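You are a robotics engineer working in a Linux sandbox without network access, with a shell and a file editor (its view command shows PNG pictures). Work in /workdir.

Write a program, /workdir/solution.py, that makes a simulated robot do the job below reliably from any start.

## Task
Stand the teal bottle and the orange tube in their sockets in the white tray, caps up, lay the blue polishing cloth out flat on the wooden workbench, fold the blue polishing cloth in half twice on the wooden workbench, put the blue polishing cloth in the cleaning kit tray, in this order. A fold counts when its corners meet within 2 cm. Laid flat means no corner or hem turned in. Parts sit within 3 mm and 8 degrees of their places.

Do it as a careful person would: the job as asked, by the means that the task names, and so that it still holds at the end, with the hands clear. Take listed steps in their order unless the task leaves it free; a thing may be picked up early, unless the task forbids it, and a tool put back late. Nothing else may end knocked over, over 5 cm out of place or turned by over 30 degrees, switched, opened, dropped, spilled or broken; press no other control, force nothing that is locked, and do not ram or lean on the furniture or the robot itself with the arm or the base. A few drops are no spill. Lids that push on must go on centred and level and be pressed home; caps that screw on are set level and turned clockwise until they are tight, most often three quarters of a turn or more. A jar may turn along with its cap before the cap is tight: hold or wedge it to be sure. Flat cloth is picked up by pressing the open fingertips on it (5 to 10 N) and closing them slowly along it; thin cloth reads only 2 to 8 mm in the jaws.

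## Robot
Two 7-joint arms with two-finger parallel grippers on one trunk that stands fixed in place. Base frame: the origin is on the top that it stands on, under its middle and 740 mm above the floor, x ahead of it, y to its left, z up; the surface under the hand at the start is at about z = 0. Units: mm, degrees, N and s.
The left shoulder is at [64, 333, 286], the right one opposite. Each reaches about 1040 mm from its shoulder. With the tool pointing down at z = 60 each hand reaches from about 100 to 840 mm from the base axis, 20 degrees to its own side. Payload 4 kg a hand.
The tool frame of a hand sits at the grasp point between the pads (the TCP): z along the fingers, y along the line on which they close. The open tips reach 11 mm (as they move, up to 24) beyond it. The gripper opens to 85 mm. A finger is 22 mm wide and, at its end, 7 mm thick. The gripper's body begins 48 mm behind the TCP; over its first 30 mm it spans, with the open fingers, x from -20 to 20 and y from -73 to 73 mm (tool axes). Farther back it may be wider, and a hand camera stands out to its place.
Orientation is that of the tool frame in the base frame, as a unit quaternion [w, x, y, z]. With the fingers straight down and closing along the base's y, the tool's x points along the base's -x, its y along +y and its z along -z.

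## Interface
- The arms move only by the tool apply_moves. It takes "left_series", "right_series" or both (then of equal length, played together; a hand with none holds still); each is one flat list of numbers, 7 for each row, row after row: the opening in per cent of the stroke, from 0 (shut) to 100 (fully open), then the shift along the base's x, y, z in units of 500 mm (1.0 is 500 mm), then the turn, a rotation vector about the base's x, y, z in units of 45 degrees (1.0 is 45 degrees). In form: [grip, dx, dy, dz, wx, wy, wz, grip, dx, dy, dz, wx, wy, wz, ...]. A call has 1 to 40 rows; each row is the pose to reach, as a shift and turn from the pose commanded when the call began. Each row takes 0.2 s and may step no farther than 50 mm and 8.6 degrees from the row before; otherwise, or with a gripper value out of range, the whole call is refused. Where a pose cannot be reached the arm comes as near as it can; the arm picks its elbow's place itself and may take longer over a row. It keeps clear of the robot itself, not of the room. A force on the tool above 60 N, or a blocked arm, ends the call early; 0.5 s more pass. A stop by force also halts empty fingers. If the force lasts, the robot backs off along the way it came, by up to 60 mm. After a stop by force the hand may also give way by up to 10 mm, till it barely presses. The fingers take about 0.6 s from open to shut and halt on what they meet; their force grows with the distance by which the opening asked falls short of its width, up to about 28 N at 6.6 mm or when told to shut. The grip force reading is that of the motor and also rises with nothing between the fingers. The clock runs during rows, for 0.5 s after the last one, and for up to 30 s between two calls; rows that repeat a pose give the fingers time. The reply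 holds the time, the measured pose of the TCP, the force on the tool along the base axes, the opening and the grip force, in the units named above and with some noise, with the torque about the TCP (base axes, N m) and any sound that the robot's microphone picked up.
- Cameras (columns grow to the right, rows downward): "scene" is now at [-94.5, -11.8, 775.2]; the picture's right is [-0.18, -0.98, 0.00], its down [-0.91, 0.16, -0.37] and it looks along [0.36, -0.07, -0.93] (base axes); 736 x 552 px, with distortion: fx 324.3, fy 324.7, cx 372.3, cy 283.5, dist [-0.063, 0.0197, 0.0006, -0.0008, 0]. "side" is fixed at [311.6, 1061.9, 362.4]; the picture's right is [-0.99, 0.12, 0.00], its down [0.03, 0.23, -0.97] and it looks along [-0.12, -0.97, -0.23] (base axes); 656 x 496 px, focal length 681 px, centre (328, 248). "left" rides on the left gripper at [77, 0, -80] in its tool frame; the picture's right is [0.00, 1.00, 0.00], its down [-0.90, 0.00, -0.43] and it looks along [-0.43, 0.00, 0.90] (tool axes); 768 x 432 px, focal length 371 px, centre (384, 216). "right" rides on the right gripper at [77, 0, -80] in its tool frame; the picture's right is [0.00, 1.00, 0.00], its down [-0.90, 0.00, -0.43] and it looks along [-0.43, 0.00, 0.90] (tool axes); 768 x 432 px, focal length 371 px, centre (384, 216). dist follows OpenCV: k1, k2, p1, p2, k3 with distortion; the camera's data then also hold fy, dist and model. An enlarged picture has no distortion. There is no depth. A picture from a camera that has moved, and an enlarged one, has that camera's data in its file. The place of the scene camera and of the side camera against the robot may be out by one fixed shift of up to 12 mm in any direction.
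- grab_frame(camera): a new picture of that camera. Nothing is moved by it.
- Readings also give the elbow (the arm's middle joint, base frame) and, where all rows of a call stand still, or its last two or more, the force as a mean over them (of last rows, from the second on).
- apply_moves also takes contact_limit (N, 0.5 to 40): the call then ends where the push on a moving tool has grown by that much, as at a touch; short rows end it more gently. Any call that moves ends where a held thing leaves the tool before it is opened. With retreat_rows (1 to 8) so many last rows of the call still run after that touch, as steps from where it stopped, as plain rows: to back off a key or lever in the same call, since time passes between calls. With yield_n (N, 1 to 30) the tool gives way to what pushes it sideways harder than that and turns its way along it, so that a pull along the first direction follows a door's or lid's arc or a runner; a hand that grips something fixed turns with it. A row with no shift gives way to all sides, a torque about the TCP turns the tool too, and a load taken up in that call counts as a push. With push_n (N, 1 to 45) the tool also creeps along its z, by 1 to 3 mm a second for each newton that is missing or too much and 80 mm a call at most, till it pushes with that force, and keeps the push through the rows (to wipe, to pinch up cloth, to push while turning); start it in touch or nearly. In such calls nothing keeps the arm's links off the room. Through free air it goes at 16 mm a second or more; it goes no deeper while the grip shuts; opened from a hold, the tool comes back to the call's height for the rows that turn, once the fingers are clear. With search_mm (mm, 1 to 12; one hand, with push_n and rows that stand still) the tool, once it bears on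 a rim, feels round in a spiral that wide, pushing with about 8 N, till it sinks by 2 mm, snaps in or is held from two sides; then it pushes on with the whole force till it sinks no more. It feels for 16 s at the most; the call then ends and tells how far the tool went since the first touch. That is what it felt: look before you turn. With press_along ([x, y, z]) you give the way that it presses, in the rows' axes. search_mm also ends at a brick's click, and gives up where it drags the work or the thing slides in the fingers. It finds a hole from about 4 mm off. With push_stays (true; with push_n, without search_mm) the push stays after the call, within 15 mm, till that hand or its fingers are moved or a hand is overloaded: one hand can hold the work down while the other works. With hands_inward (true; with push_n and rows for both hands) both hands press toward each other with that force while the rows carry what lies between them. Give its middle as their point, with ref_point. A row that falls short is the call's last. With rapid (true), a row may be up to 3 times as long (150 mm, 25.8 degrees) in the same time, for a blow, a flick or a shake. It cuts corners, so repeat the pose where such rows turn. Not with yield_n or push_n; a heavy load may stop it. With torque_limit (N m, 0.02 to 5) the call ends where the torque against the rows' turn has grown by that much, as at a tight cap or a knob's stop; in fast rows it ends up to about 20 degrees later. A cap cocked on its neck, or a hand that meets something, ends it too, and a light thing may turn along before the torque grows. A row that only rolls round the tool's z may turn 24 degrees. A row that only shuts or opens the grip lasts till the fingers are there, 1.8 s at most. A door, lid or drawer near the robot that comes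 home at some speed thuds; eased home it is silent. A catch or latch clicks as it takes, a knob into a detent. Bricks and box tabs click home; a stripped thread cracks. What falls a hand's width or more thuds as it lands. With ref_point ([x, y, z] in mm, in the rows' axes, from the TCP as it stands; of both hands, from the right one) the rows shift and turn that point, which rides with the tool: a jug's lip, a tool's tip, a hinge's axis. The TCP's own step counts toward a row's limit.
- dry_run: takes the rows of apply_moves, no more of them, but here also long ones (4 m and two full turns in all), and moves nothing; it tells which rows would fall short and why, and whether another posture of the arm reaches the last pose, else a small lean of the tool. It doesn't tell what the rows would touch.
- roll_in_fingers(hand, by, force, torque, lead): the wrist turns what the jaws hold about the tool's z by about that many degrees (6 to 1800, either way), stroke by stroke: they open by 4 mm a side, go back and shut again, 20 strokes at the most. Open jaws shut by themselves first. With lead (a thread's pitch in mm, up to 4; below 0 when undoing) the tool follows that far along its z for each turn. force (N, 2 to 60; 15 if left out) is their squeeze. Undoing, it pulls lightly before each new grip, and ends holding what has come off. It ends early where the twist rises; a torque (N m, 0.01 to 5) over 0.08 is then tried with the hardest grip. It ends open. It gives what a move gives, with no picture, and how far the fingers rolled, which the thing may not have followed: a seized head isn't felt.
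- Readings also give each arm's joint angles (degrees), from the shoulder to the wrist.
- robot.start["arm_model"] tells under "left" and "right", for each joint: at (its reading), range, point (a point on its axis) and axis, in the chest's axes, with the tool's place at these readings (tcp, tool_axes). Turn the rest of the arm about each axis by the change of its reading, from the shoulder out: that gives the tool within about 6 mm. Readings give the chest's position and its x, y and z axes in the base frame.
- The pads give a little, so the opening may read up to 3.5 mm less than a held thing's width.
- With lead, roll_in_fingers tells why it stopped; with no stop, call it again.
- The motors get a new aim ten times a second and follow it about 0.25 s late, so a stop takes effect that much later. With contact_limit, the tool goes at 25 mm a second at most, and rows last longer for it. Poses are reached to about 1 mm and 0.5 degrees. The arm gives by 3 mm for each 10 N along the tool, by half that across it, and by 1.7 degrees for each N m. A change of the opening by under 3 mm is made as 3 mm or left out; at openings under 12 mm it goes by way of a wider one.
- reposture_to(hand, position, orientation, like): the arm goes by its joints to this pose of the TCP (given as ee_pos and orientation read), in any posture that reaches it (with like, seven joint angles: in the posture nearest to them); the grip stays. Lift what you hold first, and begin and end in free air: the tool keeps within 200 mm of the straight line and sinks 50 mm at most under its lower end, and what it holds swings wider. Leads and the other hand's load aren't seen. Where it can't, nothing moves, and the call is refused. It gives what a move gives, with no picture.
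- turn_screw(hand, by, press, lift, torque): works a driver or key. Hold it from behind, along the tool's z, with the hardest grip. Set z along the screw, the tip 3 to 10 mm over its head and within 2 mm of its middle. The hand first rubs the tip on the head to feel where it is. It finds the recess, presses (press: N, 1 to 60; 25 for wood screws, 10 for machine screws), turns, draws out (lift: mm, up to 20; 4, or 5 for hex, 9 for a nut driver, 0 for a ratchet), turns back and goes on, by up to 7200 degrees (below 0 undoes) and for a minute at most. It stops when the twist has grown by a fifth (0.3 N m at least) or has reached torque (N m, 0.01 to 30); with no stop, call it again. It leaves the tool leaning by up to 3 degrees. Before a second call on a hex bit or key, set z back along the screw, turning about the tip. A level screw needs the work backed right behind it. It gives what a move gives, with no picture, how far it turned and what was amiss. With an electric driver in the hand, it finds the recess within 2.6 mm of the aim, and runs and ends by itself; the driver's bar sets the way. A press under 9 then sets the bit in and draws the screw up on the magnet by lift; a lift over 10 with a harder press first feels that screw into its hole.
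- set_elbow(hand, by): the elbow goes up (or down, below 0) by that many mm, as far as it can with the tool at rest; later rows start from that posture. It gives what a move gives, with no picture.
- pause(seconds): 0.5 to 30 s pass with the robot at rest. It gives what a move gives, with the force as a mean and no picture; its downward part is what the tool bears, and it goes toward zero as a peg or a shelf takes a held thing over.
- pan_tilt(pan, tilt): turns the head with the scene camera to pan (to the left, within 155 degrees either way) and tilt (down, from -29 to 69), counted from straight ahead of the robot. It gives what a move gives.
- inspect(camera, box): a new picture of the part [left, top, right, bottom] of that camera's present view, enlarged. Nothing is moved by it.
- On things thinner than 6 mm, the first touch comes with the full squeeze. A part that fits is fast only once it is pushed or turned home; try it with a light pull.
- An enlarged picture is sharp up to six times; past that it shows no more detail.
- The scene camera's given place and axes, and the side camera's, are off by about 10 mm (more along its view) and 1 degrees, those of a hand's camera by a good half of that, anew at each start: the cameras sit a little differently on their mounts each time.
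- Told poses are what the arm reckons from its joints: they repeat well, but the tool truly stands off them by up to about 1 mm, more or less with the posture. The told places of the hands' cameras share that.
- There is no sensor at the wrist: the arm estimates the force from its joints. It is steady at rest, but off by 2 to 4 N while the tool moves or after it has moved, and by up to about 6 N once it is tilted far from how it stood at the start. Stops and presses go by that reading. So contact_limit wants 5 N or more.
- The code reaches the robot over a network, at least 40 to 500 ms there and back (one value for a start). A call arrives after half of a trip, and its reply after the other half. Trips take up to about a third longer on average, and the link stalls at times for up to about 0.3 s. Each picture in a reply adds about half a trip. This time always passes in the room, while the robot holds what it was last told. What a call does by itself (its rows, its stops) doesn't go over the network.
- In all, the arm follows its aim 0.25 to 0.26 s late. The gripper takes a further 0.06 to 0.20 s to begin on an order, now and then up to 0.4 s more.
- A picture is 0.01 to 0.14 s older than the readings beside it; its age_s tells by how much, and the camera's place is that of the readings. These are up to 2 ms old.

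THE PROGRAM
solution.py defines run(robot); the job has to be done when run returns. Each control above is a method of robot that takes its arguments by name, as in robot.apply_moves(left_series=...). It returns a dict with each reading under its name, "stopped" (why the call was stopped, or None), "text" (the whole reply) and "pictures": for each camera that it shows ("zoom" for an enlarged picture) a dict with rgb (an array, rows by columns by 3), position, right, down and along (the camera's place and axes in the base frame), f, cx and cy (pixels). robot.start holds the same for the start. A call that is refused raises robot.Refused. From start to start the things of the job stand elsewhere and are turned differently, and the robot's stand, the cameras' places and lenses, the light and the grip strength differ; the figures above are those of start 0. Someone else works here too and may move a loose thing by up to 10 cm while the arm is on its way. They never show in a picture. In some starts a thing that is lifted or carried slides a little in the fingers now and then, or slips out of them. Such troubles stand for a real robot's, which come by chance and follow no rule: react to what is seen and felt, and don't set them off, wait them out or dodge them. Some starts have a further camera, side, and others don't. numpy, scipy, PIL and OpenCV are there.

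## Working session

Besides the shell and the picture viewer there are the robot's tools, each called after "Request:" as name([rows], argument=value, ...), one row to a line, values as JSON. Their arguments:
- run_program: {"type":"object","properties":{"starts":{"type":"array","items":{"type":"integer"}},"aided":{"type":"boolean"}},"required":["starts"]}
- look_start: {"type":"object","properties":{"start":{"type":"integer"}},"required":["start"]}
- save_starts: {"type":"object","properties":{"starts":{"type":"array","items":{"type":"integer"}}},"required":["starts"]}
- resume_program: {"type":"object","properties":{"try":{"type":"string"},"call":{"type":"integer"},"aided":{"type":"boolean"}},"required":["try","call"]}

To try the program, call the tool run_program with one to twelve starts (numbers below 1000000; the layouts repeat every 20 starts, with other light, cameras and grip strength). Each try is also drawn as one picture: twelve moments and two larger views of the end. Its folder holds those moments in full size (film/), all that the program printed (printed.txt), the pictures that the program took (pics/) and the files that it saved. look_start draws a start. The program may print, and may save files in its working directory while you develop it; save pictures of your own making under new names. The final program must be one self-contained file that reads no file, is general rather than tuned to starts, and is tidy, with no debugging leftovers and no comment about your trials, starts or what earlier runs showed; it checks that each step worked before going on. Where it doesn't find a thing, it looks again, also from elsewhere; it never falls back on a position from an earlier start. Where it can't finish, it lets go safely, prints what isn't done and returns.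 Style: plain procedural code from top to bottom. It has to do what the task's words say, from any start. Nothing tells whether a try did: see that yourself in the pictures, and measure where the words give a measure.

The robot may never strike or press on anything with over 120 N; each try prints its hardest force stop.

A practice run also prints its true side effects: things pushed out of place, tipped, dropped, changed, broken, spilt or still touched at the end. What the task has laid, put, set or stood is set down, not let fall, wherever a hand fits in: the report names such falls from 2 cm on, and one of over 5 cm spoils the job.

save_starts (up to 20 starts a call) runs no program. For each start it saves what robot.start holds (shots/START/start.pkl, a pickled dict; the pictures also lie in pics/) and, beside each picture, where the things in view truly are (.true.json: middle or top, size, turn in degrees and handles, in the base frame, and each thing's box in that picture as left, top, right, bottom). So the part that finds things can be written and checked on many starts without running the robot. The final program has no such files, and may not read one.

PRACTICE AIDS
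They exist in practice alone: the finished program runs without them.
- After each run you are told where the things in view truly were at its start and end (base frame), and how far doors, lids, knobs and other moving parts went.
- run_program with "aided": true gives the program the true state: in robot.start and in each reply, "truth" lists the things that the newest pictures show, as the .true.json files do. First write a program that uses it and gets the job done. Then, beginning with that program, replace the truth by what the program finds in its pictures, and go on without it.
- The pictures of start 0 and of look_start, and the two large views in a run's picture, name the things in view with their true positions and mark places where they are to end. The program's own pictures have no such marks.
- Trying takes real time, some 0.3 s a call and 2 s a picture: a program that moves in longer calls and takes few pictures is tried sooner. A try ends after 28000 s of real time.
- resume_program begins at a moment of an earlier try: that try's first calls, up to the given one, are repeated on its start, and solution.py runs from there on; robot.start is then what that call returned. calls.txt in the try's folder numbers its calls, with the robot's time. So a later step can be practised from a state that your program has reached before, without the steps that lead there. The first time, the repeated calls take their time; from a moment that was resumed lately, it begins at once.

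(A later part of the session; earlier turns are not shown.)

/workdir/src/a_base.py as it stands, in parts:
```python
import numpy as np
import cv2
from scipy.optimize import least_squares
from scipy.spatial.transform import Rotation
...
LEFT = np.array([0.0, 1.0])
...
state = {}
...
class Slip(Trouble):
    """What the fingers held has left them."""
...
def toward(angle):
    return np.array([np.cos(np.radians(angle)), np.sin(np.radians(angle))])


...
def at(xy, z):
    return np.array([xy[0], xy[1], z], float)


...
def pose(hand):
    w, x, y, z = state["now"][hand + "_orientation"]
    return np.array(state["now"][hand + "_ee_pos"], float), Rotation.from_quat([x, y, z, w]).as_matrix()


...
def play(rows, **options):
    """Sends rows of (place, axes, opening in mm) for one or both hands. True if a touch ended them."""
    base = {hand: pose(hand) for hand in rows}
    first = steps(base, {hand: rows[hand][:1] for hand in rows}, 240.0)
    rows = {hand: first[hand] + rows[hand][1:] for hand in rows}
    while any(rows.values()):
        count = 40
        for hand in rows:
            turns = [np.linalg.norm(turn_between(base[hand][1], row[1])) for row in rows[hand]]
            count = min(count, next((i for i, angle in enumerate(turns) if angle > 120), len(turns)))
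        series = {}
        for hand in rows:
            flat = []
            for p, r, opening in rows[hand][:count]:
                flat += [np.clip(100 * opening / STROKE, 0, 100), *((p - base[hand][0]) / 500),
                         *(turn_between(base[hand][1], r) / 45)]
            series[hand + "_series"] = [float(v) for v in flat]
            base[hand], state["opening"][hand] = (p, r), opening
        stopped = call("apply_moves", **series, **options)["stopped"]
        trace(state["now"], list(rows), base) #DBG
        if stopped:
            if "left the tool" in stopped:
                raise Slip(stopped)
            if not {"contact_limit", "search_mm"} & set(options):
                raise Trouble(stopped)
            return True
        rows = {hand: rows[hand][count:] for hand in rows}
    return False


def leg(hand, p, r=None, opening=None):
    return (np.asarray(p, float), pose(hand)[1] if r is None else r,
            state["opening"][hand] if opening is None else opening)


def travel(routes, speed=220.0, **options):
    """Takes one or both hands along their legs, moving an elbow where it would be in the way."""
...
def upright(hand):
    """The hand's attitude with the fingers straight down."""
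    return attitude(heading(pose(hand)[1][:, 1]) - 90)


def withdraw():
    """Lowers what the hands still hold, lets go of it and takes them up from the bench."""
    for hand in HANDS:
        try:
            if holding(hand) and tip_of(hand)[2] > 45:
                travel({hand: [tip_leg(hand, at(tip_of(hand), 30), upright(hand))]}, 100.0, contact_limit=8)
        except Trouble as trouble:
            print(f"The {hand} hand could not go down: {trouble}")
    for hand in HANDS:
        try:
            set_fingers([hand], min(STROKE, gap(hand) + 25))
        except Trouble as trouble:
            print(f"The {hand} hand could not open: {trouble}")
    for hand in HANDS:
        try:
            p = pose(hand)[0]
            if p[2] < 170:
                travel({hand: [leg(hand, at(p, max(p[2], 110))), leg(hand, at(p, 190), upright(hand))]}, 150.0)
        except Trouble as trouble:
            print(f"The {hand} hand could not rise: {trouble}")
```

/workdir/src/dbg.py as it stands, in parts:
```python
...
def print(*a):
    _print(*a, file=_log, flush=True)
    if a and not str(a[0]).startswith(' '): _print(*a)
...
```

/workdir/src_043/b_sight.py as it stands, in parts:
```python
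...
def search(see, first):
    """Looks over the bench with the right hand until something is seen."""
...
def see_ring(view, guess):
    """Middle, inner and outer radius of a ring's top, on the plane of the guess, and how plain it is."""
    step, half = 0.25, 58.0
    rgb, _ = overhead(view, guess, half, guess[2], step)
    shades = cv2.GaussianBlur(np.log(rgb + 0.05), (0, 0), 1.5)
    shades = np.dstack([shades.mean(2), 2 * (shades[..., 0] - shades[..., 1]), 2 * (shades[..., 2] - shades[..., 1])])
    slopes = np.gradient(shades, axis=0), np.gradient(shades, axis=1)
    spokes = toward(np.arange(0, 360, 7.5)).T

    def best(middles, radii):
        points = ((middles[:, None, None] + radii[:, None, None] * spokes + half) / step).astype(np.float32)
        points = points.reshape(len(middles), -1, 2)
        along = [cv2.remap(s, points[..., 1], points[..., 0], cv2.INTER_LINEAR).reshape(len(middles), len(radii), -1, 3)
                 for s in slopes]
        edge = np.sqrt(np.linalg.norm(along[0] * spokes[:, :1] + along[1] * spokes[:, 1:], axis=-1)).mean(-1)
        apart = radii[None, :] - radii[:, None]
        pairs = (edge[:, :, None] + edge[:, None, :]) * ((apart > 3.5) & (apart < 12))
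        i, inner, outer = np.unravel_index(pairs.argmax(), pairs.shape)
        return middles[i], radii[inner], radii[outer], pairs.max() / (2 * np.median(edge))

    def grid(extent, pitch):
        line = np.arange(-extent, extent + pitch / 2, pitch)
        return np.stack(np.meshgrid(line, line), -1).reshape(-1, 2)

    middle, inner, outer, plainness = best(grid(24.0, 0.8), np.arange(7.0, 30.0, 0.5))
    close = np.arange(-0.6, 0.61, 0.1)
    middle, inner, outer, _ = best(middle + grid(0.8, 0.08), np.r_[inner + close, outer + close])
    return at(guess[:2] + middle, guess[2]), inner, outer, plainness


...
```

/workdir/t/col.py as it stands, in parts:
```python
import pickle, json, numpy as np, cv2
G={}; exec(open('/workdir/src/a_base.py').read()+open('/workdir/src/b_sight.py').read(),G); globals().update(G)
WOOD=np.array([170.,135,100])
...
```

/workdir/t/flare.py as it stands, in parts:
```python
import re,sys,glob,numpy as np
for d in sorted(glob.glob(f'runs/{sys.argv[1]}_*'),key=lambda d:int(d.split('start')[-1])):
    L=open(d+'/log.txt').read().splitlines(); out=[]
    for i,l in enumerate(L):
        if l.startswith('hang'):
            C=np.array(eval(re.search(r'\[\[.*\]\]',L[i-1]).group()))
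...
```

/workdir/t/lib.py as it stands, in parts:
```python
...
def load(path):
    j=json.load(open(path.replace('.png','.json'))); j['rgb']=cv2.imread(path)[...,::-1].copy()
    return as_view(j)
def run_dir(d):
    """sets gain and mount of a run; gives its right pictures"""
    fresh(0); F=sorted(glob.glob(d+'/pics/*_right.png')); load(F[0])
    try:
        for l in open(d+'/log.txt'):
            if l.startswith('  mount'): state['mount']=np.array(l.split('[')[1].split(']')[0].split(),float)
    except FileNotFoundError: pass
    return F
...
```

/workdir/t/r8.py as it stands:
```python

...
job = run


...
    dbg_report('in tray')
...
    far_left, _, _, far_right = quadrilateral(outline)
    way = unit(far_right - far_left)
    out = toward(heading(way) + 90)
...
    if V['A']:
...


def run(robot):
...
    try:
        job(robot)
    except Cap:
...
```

View /workdir/v/a.png

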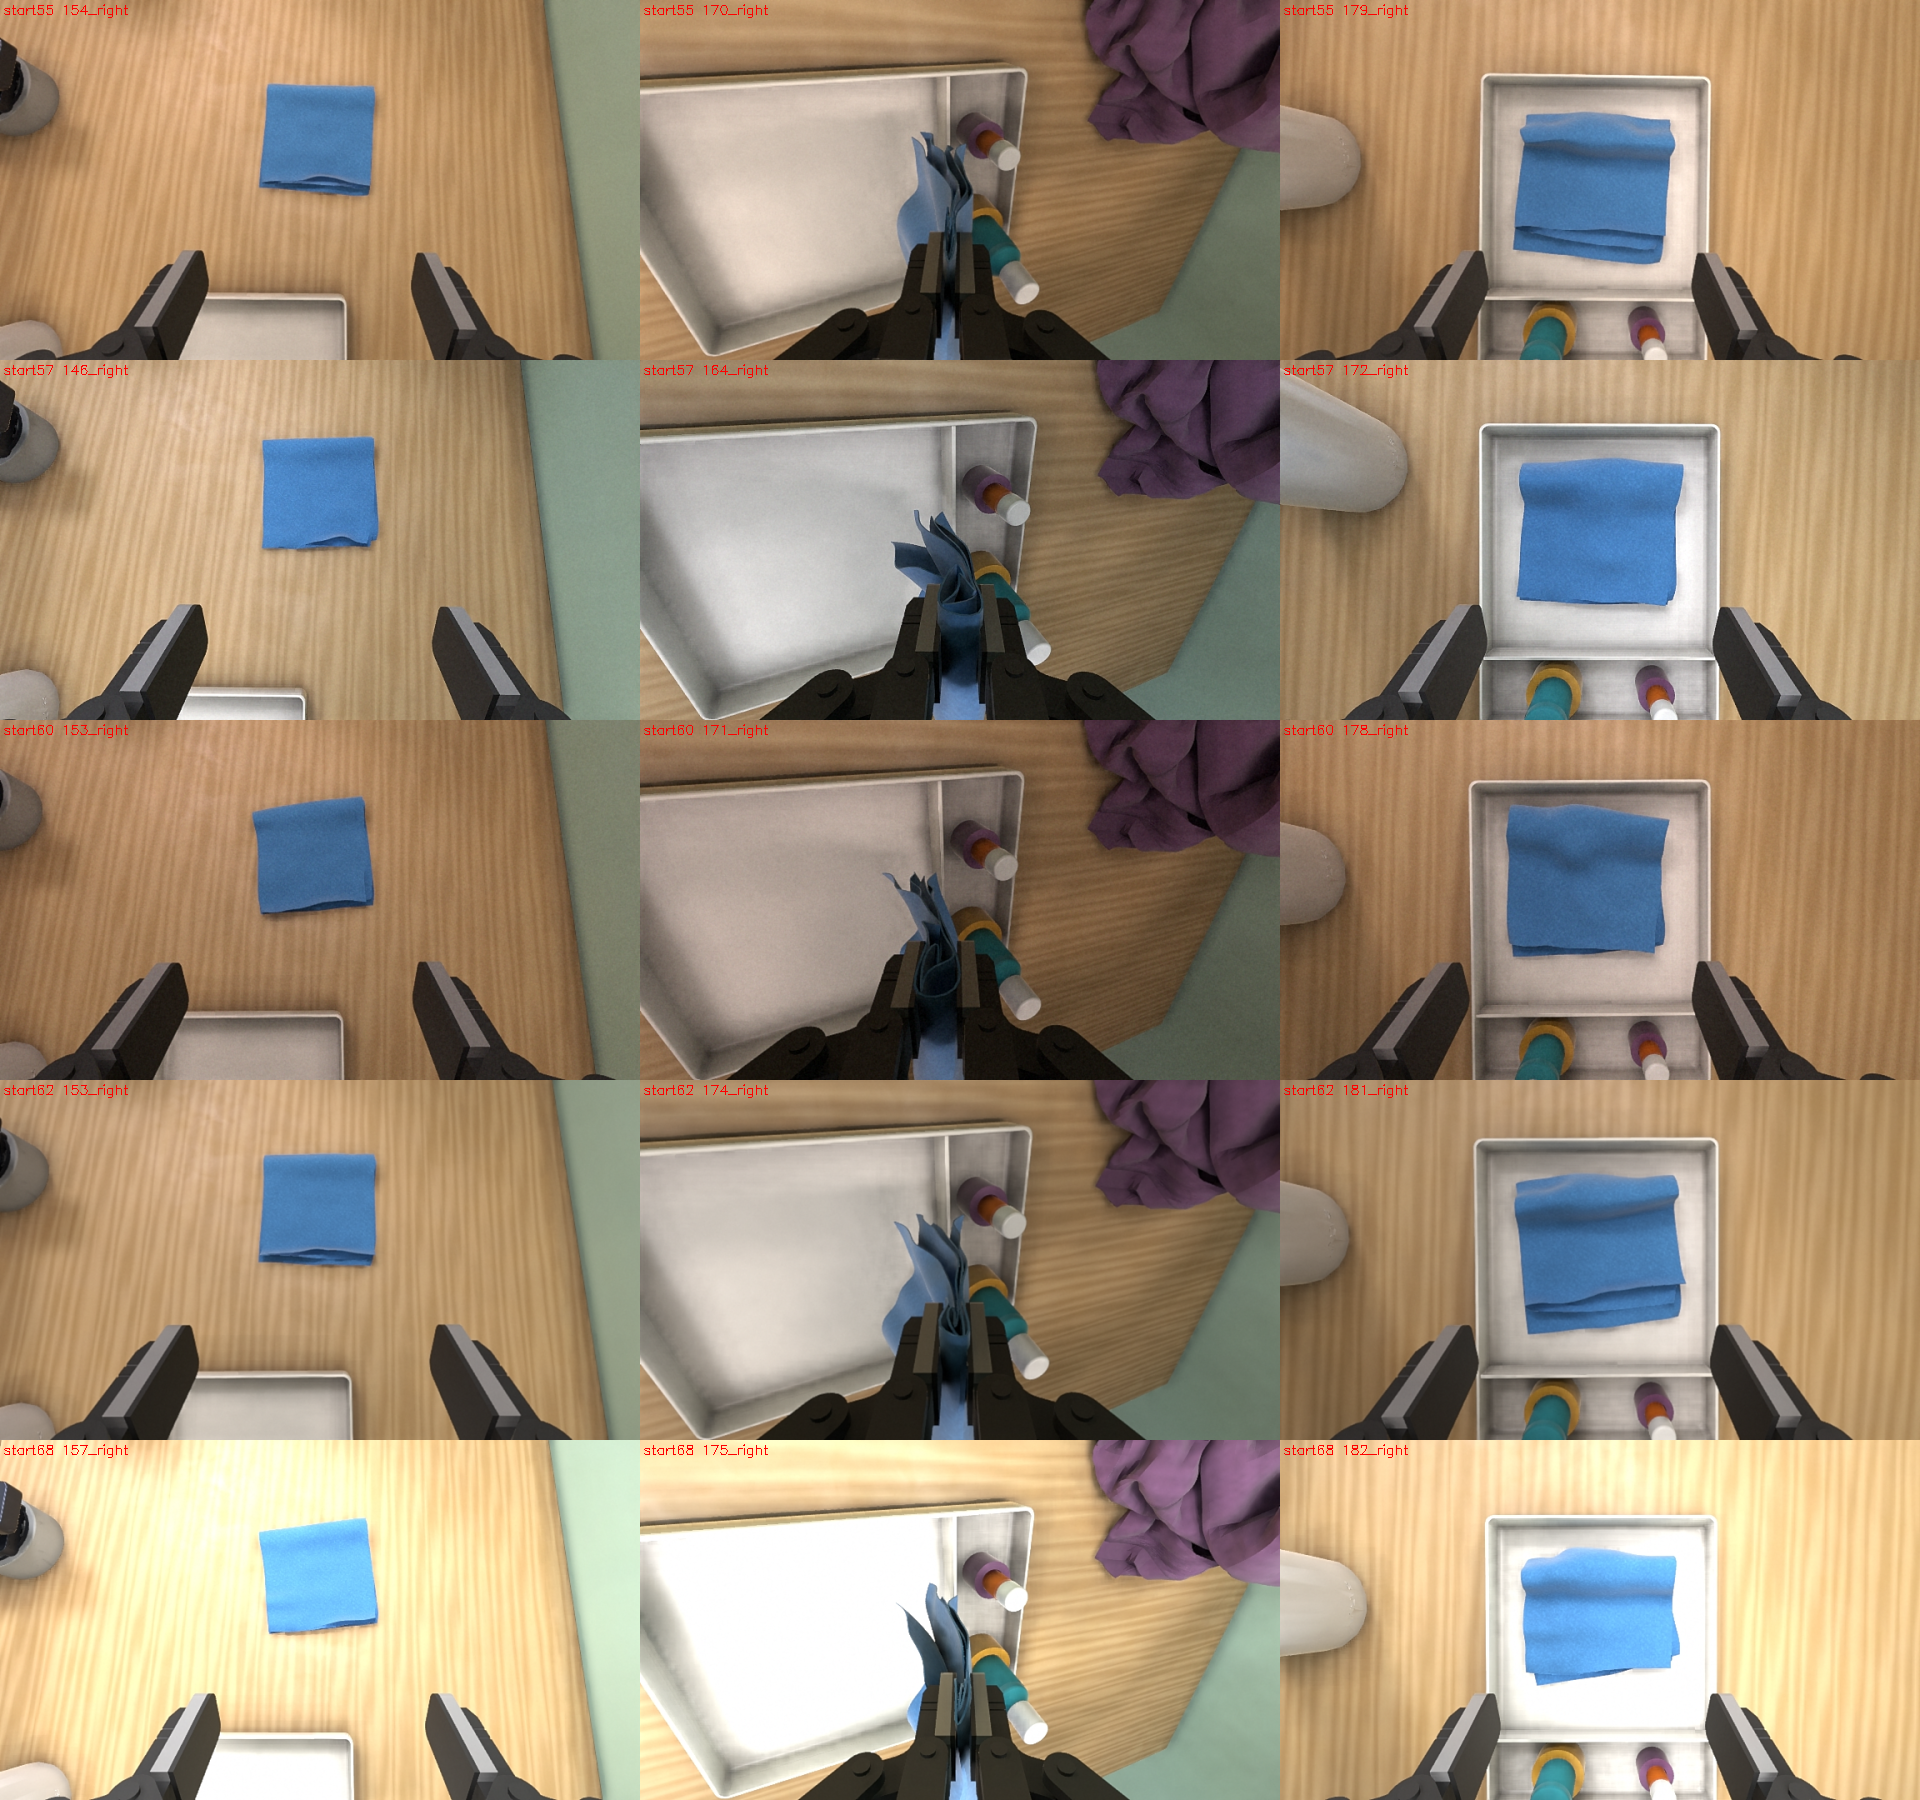

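```bash
cd /workdir; cat > t/crop.py <<'E'
import sys,glob,re,cv2,numpy as np
ims=[]
for d in sorted(glob.glob('/workdir/runs/043_*')):
    L=open(d+'/log.txt').read(); t=int(re.search(r'Tpinched.* t(\d+)',L)[1]); held=re.findall(r'held \[(.*)\]',L)[-1]
    grabs=[float(l.split()[1]) for l in open(d+'/calls.txt') if 'grab_frame' in l]
    F=sorted(glob.glob(d+'/pics/*_right.png'))[1:]
    i=int(np.argmin([abs(g-t-0.5) for g in grabs]))
    im=cv2.imread(F[i])[190:432,290:500]; im=cv2.resize(im,None,fx=2.2,fy=2.2,interpolation=cv2.INTER_CUBIC)
    im=(255*(im/255.)**0.6).astype(np.uint8)
    v=re.search(r"'w': (\d+)",L); cv2.putText(im,d[-2:]+' w'+(v[1] if v else '78')+' '+held,(4,20),0,0.7,(0,0,255),2); ims.append(im)
cv2.imwrite('/workdir/v/a.png',np.vstack([np.hstack(ims[i:i+4]) for i in range(0,12,4)]))
E
python3 t/crop.py; for d in runs/038_* runs/039_* runs/041_* runs/042_*; do echo "$(basename $d) $(grep -E '^V' $d/log.txt | cut -c1-100) | $(grep -E '^(quarters|held|in tray)' $d/log.txt | tail -3 | sed 's/ t[0-9]*$//' | tr '\n' '|')"; done
```

```text
038_start24 V parts | 
038_start41 V {'N': 42} | held [6.5, 6.8]|quarters x 6 0 3 -2 y 3 0 -10 3 z 11 1 1 9 = 13 / 16|held [2.7]|
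038_start42 V {'N': 50, 'D': 50} | held [5.1, 3.2]|quarters x 6 0 6 -7 y 7 0 -6 1 z 20 1 1 17 = 14 / 23|held [2.7]|
038_start43 V {'N': 42, 'along': 0.35} | held [10.8, 10.0]|quarters x 1 0 3 2 y -1 0 -10 -8 z 7 1 1 8 = 10 / 11|held [6.0]|
038_start48 V {'N': 36, 'D': 36} | held [9.9, 4.3]|quarters x -24 0 0 -2 y 56 0 -11 -6 z 4 1 1 16 = 71 / 71|
038_start51 V {'D': 42} | held [2.4, 4.3]|quarters x -3 0 0 -5 y -22 0 -5 -23 z 15 1 1 14 = 23 / 26|
038_start52 V {'D': 50} | quarters x 3 0 0 -8 y 2 0 1 -17 z 20 1 1 12 = 21 / 23|held [11.7]|in tray x -25 0 -51 -79 y -105 0 54 45 z 21 7 8 5 = 161 / 161|
038_start54 V parts | 
038_start55 V parts | 
038_start56 V {'D': 42, 'along': 0.33} | held [2.8, 4.1]|quarters x 42 0 43 38 y -15 0 -20 -22 z 10 1 1 13 = 47 / 47|
038_start57 V parts | 
038_start58 V {'D': 36} | quarters x -4 0 -1 -8 y -4 0 -13 -12 z 17 1 1 8 = 14 / 18|held [10.0]|in tray x 38 0 90 -29 y -38 0 183 130 z 17 5 2 1 = 227 / 227|
039_start41 V {} | quarters x -8 0 4 2 y 25 0 -9 2 z 4 1 1 10 = 36 / 36|held 11.0|in tray x -35 0 -22 -22 y -38 0 -87 -73 z 8 12 5 14 = 89 / 90|
039_start42 V {'lead': 'F', 'high': 110} | quarters x -9 0 1 -3 y -17 0 -16 -27 z 23 1 1 4 = 27 / 29|held 7.6|in tray x -35 0 -9 -39 y -19 0 -19 -20 z 21 4 5 9 = 43 / 44|
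039_start43 V {'shut': 9} | quarters x 5 0 1 -3 y -10 0 -10 -11 z 14 1 1 11 = 11 / 17|held 11.6|in tray x 5 0 1 -2 y -9 0 -11 -11 z 16 5 5 14 = 11 / 15|
039_start45 V {'w1': 48} | quarters x -12 0 -3 -8 y -16 0 -16 -17 z 16 1 1 5 = 20 / 25|held 8.8|in tray x -5 0 7 2 y -26 0 -13 -18 z 15 11 5 15 = 26 / 26|
039_start46 V {'w1': 48, 'lead': 'F', 'high': 110} | quarters x -15 0 -1 -2 y -20 0 -11 -10 z 16 1 1 8 = 25 / 29|held 10.1|in tray x -145 0 -20 -51 y -131 0 109 75 z 11 41 2 1 = 270 / 270|
039_start48 V {'w1': 48, 'shut': 9} | quarters x -3 0 2 2 y -18 0 -16 -19 z 18 1 1 4 = 19 / 24|held 8.9|in tray x 0 0 9 10 y -32 0 -17 -23 z 10 5 5 9 = 32 / 32|
039_start49 V {'w': 70, 'centre': 54} | quarters x 0 0 1 5 y -8 0 -10 -19 z 19 1 1 5 = 19 / 20|held 10.4|in tray x -34 0 23 39 y -244 0 -18 -41 z 18 13 1 34 = 246 / 246|
039_start50 V {'lead': 'F', 'high': 110, 'shut': 9} | quarters x 25 0 20 19 y 11 0 -2 5 z 14 1 1 13 = 27 / 30|held 12.4|in tray x -139 0 -10 -27 y -212 0 3 -13 z 10 40 5 1 = 253 / 255|
039_start51 V {'inset': 22} | quarters x -26 0 4 -18 y -26 0 -9 -30 z 17 1 1 5 = 36 / 40|held 3.1|in tray x 26 0 27 28 y -63 0 -34 -66 z 12 8 5 5 = 71 / 71|
039_start52 V {'w1': 48, 'inset': 50} | quarters x -5 0 3 -5 y -15 0 -7 -13 z 10 1 1 9 = 15 / 18|held 10.8|in tray x -55 0 -5 19 y -243 0 4 -55 z 5 11 1 25 = 252 / 252|
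039_start56 V {} | quarters x -3 0 1 2 y -21 0 -13 -25 z 18 1 1 2 = 25 / 27|held 4.8|in tray x 12 0 20 22 y -46 0 -25 -39 z 10 4 5 9 = 47 / 47|
039_start57 V {'w1': 48, 'lead': 'F', 'high': 110, 'inset': 22} | quarters x 0 0 7 4 y -11 0 -12 -22 z 17 1 1 4 = 22 / 22|held 13.7|in tray x -127 0 -8 -41 y -183 0 52 58 z 4 21 15 15 = 263 / 263|
041_start24 V parts | 
041_start41 V {'spread': 50} | quarters x 3 0 0 1 y -14 0 -8 -13 z 17 1 1 11 = 14 / 21|held [6.5, 7.2]|in tray x 17 0 8 10 y -31 0 -26 -31 z 29 5 5 22 = 35 / 42|
041_start42 V {} | quarters x 8 0 -3 0 y 9 0 -9 5 z 16 1 1 4 = 21 / 25|held [6.8, 11.6]|in tray x 65 0 60 54 y -28 0 -59 -46 z 24 5 5 11 = 84 / 84|
041_start43 V {'w1': 32, 'spread': 50} | quarters x 6 0 0 13 y -35 0 -15 -28 z 5 1 1 11 = 35 / 35|held [6.8, 6.0]|in tray x 17 0 0 10 y -25 0 -13 -29 z 15 5 5 8 = 30 / 31|
041_start45 V {'w': 54} | quarters x 6 0 -3 5 y -13 0 -8 -14 z 18 1 1 4 = 14 / 22|held [11.2, 6.8]|in tray x 25 0 9 19 y -35 0 -30 -33 z 23 5 5 8 = 43 / 46|
041_start46 V {'w1': 32, 'w': 70, 'spread': 56} | quarters x -7 0 0 -10 y -8 0 -7 -11 z 14 1 1 6 = 14 / 16|held [11.3, 6.0]|in tray x 16 0 16 6 y -22 0 -24 -36 z 23 5 5 14 = 36 / 37|
041_start48 V {'rim': 2, 'lt': 30} | quarters x 8 0 -2 9 y -10 0 -7 -3 z 12 1 1 4 = 12 / 16|held [4.3, 10.6]|in tray x 43 0 26 40 y -16 0 -3 -15 z 13 5 5 8 = 45 / 46|
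041_start49 V {'w1': 32, 'push': 14, 'spread': 50} | held [3.6, 8.8]|quarters x -7 0 -5 -6 y 50 0 -11 -26 z 4 1 1 12 = 76 / 76|
041_start52 V {'w1': 32, 'lt': 30} | quarters x 1 0 -1 -4 y -35 0 -7 -34 z 11 1 1 9 = 35 / 36|held [6.8, 12.3]|in tray x 60 0 33 49 y -122 0 -82 -119 z 5 4 5 5 = 135 / 135|
041_start55 V parts | 
041_start56 V {'w': 54, 'rim': 4, 'spread': 44} | quarters x 16 0 -1 8 y 3 0 -9 -4 z 17 1 1 15 = 20 / 26|held [4.1, 6.0]|in tray x 44 0 15 7 y -17 0 -43 -43 z 14 5 5 14 = 47 / 48|
041_start57 V {'spread': 50, 'back': -52} | quarters x -6 0 -1 -4 y -20 0 -12 -18 z 18 1 2 3 = 20 / 26|held [6.3, 6.7]|in tray x 26 0 16 21 y -27 0 -26 -28 z 21 5 5 11 = 37 / 40|
042_start41 V {} | quarters x 4 0 -1 -2 y 7 0 -8 8 z 15 1 1 12 = 16 / 21|held [11.8, 7.6]|in tray x 85 0 70 53 y -186 0 -134 -186 z 6 6 7 5 = 204 / 204|
042_start42 V {} | quarters x -6 0 -2 -6 y -7 0 -8 -10 z 14 1 4 6 = 11 / 15|held [4.3, 4.1]|in tray x 51 0 44 44 y -87 0 -107 -107 z 20 5 5 9 = 115 / 115|
042_start45 V {} | quarters x 4 0 -2 0 y 2 0 -8 0 z 15 1 1 6 = 11 / 18|held [9.6, 8.4]|in tray x 19 0 10 16 y -71 0 -12 -71 z 6 5 5 5 = 73 / 73|
042_start46 V {'rim': 14} | quarters x 4 0 1 1 y 6 0 -9 5 z 13 1 1 11 = 15 / 19|held [6.5, 4.8]|in tray x 34 0 35 33 y -22 0 -31 -24 z 7 5 5 6 = 46 / 46|
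042_start48 V {'rim': 14, 'spread': 0} | quarters x 0 0 -2 0 y -6 0 -10 -7 z 8 1 1 8 = 10 / 10|held [5.6, 5.3]|in tray x 3 0 -2 -1 y 11 0 -1 -5 z 7 5 5 8 = 16 / 16|
042_start49 V {'w': 54, 'spread': 42} | quarters x 15 0 -3 5 y 4 0 -11 6 z 13 1 1 10 = 23 / 26|held [4.0, 10.8]|in tray x 71 0 48 54 y -68 0 -64 -49 z 9 6 5 11 = 98 / 98|
042_start50 V {'w': 70, 'rim': 20, 'spread': 58} | quarters x -13 0 -2 -14 y -8 0 -6 -11 z 16 1 3 5 = 17 / 21|held [12.0, 4.8]|in tray x 12 0 16 10 y -84 0 -80 -86 z 18 5 5 8 = 86 / 86|
042_start51 V {'spread': 0} | quarters x 6 0 1 5 y -11 0 -8 -14 z 13 1 1 8 = 14 / 17|held [3.6, 10.0]|in tray x 117 0 77 90 y -83 0 -30 -35 z 7 5 5 7 = 143 / 143|
042_start52 V {'rim': 30} | quarters x -4 0 -1 -6 y -12 0 -10 -13 z 13 1 1 10 = 14 / 17|held [4.8, 12.1]|in tray x 58 0 25 49 y -86 0 17 -92 z 14 14 6 15 = 111 / 111|
042_start56 V {'s': 1, 'rim': 8, 'lt': 22, 'back': 135, 'end': 55, 'spread': 0} | quarters x 8 0 -1 -3 y 3 0 -13 5 z 15 1 1 12 = 18 / 23|held [8.4, 10.8]|in tray x 44 0 39 31 y 8 0 -20 2 z 19 5 5 17 = 44 / 46|
042_start57 V {'spread': 36} | quarters x 11 0 -2 2 y -5 0 -11 -4 z 11 1 1 10 = 14 / 17|held [12.4, 12.0]|in tray x -9 0 5 -29 y -186 0 -6 -167 z 5 6 1 5 = 186 / 186|
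042_start58 V {'s': 1, 'rim': 8, 'lt': 22, 'back': 135, 'end': 55} | quarters x 7 0 -2 6 y 0 0 -13 -1 z 14 1 1 12 = 15 / 20|held [11.1, 10.0]|in tray x 19 0 5 16 y 9 0 -2 12 z 19 5 5 15 = 21 / 25|
```

View /workdir/v/a.png

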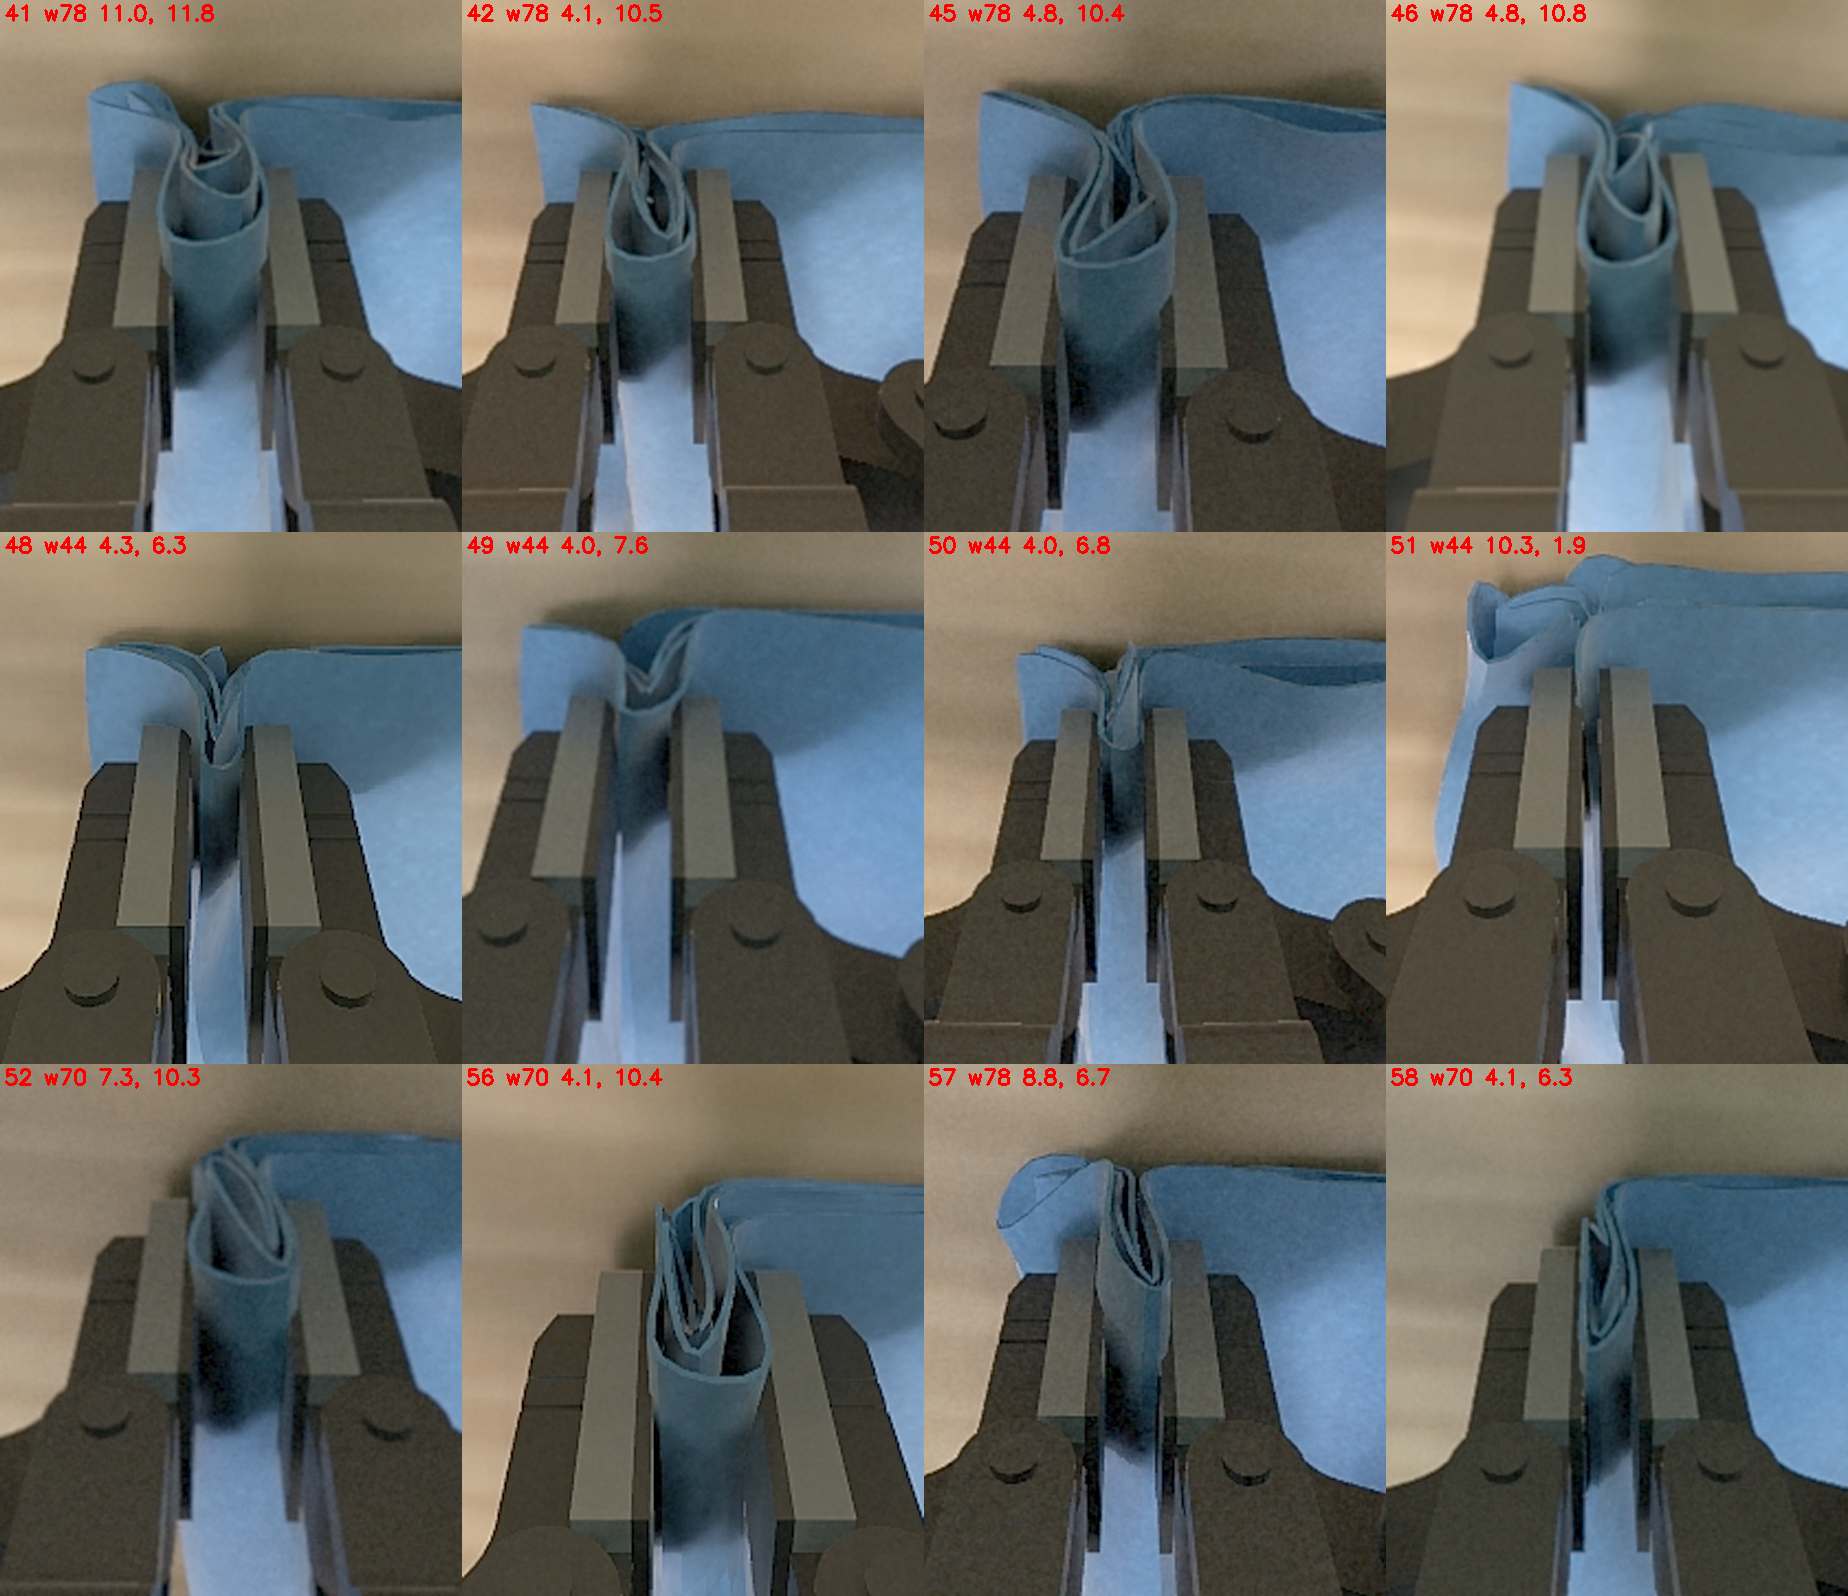

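```bash
cd /workdir; cp -r src src_044
python3 - <<'E'
def sub(f, a, b):
    s=open(f).read(); assert s.count(a)==1, (f,a,s.count(a)); open(f,'w').write(s.replace(a,b))
b='src/b_sight.py'
sub(b,'''    spokes = toward(np.arange(0, 360, 7.5)).T

    def best(middles, radii):
        points = ((middles[:, None, None] + radii[:, None, None] * spokes + half) / step).astype(np.float32)
        points = points.reshape(len(middles), -1, 2)
        along = [cv2.remap(s, points[..., 1], points[..., 0], cv2.INTER_LINEAR).reshape(len(middles), len(radii), -1, 3)
                 for s in slopes]
        edge = np.sqrt(np.linalg.norm(along[0] * spokes[:, :1] + along[1] * spokes[:, 1:], axis=-1)).mean(-1)
        apart = radii[None, :] - radii[:, None]
        pairs = (edge[:, :, None] + edge[:, None, :]) * ((apart > 3.5) & (apart < 12))
        i, inner, outer = np.unravel_index(pairs.argmax(), pairs.shape)
        return middles[i], radii[inner], radii[outer], pairs.max() / (2 * np.median(edge))
''','''    spokes = toward(np.arange(0, 360, 7.5)).T.astype(np.float32)

    def edges(middle, radii):
        points = ((middle + radii[:, None, None] * spokes + half) / step).astype(np.float32)
        along = [cv2.remap(slope, points[..., 1], points[..., 0], cv2.INTER_LINEAR) for slope in slopes]
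        return np.sqrt(np.linalg.norm(along[0] * spokes[:, :1] + along[1] * spokes[:, 1:], axis=-1)).mean(-1)

    def best(middles, radii):
        edge = np.array([edges(middle, radii) for middle in middles])
        apart = radii[None, :] - radii[:, None]
        inner, outer = np.nonzero((apart > 3.5) & (apart < 12))
        pairs = edge[:, inner] + edge[:, outer]
        i, pair = np.unravel_index(pairs.argmax(), pairs.shape)
        return middles[i], radii[inner[pair]], radii[outer[pair]], pairs.max() / (2 * np.median(edge))
''')
a='src/a_base.py'
sub(a,'import numpy as np\nimport cv2\n','import re\n\nimport cv2\nimport numpy as np\n')
sub(a,'''        if stopped:
            if "left the tool" in stopped:
                raise Slip(stopped)
            if not''','''        if stopped and "left the tool" in stopped:
            row = re.search(r"row (\\d+)", stopped)
            if row is None or any(state["opening"][hand] == 0 for hand in rows):
                raise Slip(stopped)
            # Open fingers lose nothing when cloth that clung to them drops off.
            print('  clung', stopped) #DBG
            return play({hand: rows[hand][int(row[1]):] or rows[hand][-1:] for hand in rows}, **options)
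        if stopped:
            if not''')
sub(a,'''            p = pose(hand)[0]
            if p[2] < 170:
                travel({hand: [leg(hand, at(p, max(p[2], 110))), leg(hand, at(p, 190), upright(hand))]}, 150.0)
''','''            p = pose(hand)[0]
            crowded = hand == "left" and np.linalg.norm((p - pose("right")[0])[:2]) < 200
            if p[2] < 170 or crowded:
                clear = at(p[:2] + 220 * crowded * LEFT, 190)
                travel({hand: [leg(hand, at(p, max(p[2], 110))), leg(hand, clear), leg(hand, clear, upright(hand))]}, 150.0)
''')
E
cat t/lib.py; cat > /tmp/mem.py <<'E'
import resource,time,sys,re
exec(open('/workdir/t/lib.py').read())
F=run_dir('/workdir/runs/044_start55')
for f in F[2:6]:
    v=load(f)
    for g in ([300,-487,30],[390,-487,30]):
        t=time.time(); r=see_ring(v,np.array(g,float)); print(np.round(r[0],2),np.round(r[1:],2),round(time.time()-t,2))
print(resource.getrusage(resource.RUSAGE_SELF).ru_maxrss/1024)
E
cd /tmp; python3 mem.py; cd /workdir; ./mk.sh t/r8.py; cd /tmp; python3 mem.py
```

```text
import pickle, glob, json, time, numpy as np, cv2
exec(''.join(open(f).read() for f in sorted(glob.glob('/workdir/src/[a-z]_*.py'))))
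np.set_printoptions(precision=2, suppress=True, linewidth=160)
def trace(*a): pass
def dbg_report(*a): pass
def fresh(k=0):
    s=pickle.load(open(f'/workdir/shots/{k}/start.pkl','rb')); state.pop('gain',0)
    state.update(now=s, chest=np.array(s['chest position'],float), model=s['arm_model'], opening={h:85 for h in HANDS}, mount=np.zeros(6), wall=715.)
def load(path):
    j=json.load(open(path.replace('.png','.json'))); j['rgb']=cv2.imread(path)[...,::-1].copy()
    return as_view(j)
def run_dir(d):
    """sets gain and mount of a run; gives its right pictures"""
    fresh(0); F=sorted(glob.glob(d+'/pics/*_right.png')); load(F[0])
    try:
        for l in open(d+'/log.txt'):
            if l.startswith('  mount'): state['mount']=np.array(l.split('[')[1].split(']')[0].split(),float)
    except FileNotFoundError: pass
    return F
def show(ims, cols=3, out='/workdir/v/a.png'):
    ims=[(np.clip(i,0,1)*255).astype(np.uint8)[...,::-1] if i.dtype!=np.uint8 else i[...,::-1] for i in ims]
    h=max(i.shape[0] for i in ims); w=max(i.shape[1] for i in ims)
    ims=[np.pad(i,((0,h-i.shape[0]),(0,w-i.shape[1]),(0,0))) for i in ims]
    while len(ims)%cols: ims.append(ims[0]*0)
    cv2.imwrite(out,np.vstack([np.hstack(ims[i:i+cols]) for i in range(0,len(ims),cols)]))
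[ 300.48 -486.28   30.  ] [16.2  23.8   2.92] 0.65
[ 389.6  -485.88   30.  ] [ 9.2  15.7   2.95] 0.67
[ 300.   -487.56   30.  ] [16.1  24.    3.08] 0.63
[ 389.2  -487.48   30.  ] [ 9.1  15.9   3.08] 0.63
[ 300.4  -487.16   30.  ] [16.2  23.9   3.03] 0.65
[ 389.52 -487.08   30.  ] [ 9.2  15.8   2.91] 0.61
[ 301.36 -486.44   30.  ] [15.7 24.1  2.7] 0.64
[ 390.08 -486.52   30.  ] [ 9.2  15.7   3.08] 0.62
147.69140625
[ 300.48 -486.28   30.  ] [16.2  23.8   2.92] 0.64
[ 389.6  -485.88   30.  ] [ 9.2  15.7   2.95] 0.63
[ 300.   -487.56   30.  ] [16.1  24.    3.08] 0.63
[ 389.2  -487.48   30.  ] [ 9.1  15.9   3.08] 0.62
[ 300.4  -487.16   30.  ] [16.2  23.9   3.03] 0.64
[ 389.52 -487.08   30.  ] [ 9.2  15.8   2.91] 0.65
[ 301.36 -486.44   30.  ] [15.7 24.1  2.7] 0.65
[ 390.08 -486.52   30.  ] [ 9.2  15.7   3.08] 0.61
148.1015625
```

```bash
cd /workdir; ls; wc -l src/*; cat mk.sh; cat t/r8.py; cat t/plan.py
```

```text
kin.py
last.sh
mk.sh
mont.py
pics
runs
shots
solution.py
src
src_036
src_038
src_040
src_041
src_042
src_043
src_044
src_old
start0
t
v
  428 src/a_base.py
  239 src/b_sight.py
  246 src/c_parts.py
  344 src/d_cloth.py
   78 src/dbg.py
   60 src/e_job.py
 1395 total
#!/bin/bash
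cd /workdir; cat src/[a-z]_*.py src/dbg.py "$1" > solution.py; python3 -c "import ast;ast.parse(open('solution.py').read())"

V = dict(cap=520)
job = run


def dbg_finish():
    dbg_report('in tray')
    outline = cloth_in_tray()
    far_left, _, _, far_right = quadrilateral(outline)
    way = unit(far_right - far_left)
    out = toward(heading(way) + 90)
    end = outermost(outline, far_right, way, out) - 20 * out
    first = outermost(outline, far_left, -way, out) - 20 * out + 82 * way
    r = attitude(heading(out) - 180, 2)
    swing({"right": tip_leg("right", at(end - 68 * way, 110), r, 14)})
    if V['A']:
        smooth({"right": first}, {"right": r}, way, FLOOR)
        dbg_report('A')
    smooth({"right": end}, {"right": r}, way, FLOOR)
    dbg_report('B')
    press_corner(end - 10 * way, tipped(r, way, 6), FLOOR)
    travel({"right": [leg("right", at(end - 30 * way, 190), attitude(-140), STROKE)]})
    dbg_report('pressed')


def run(robot):
    k = int(round(10 * sum(np.abs(robot.start['left_ee_pos']))))
    V.update(A=k % 2, chew=k // 2 % 2)
    print('V', V)
    try:
        job(robot)
    except Cap:
        print('CAP')
import sys,pickle
# plan.py testfile 'dict literal start->variant' : builds solution.py with a start table
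plan=eval(sys.argv[2]); tab={}
for k in plan:
    s=pickle.load(open(f'/workdir/shots/{k}/start.pkl','rb')); tab[k]=[*s['left_ee_pos'],*s['right_ee_pos']]
src=open(sys.argv[1]).read()+f"\nPLAN = {plan!r}\nTABLE = {tab!r}\n"
open('/tmp/plan_test.py','w').write(src)
import subprocess; subprocess.run(['/workdir/mk.sh','/tmp/plan_test.py']); print(list(plan))
```

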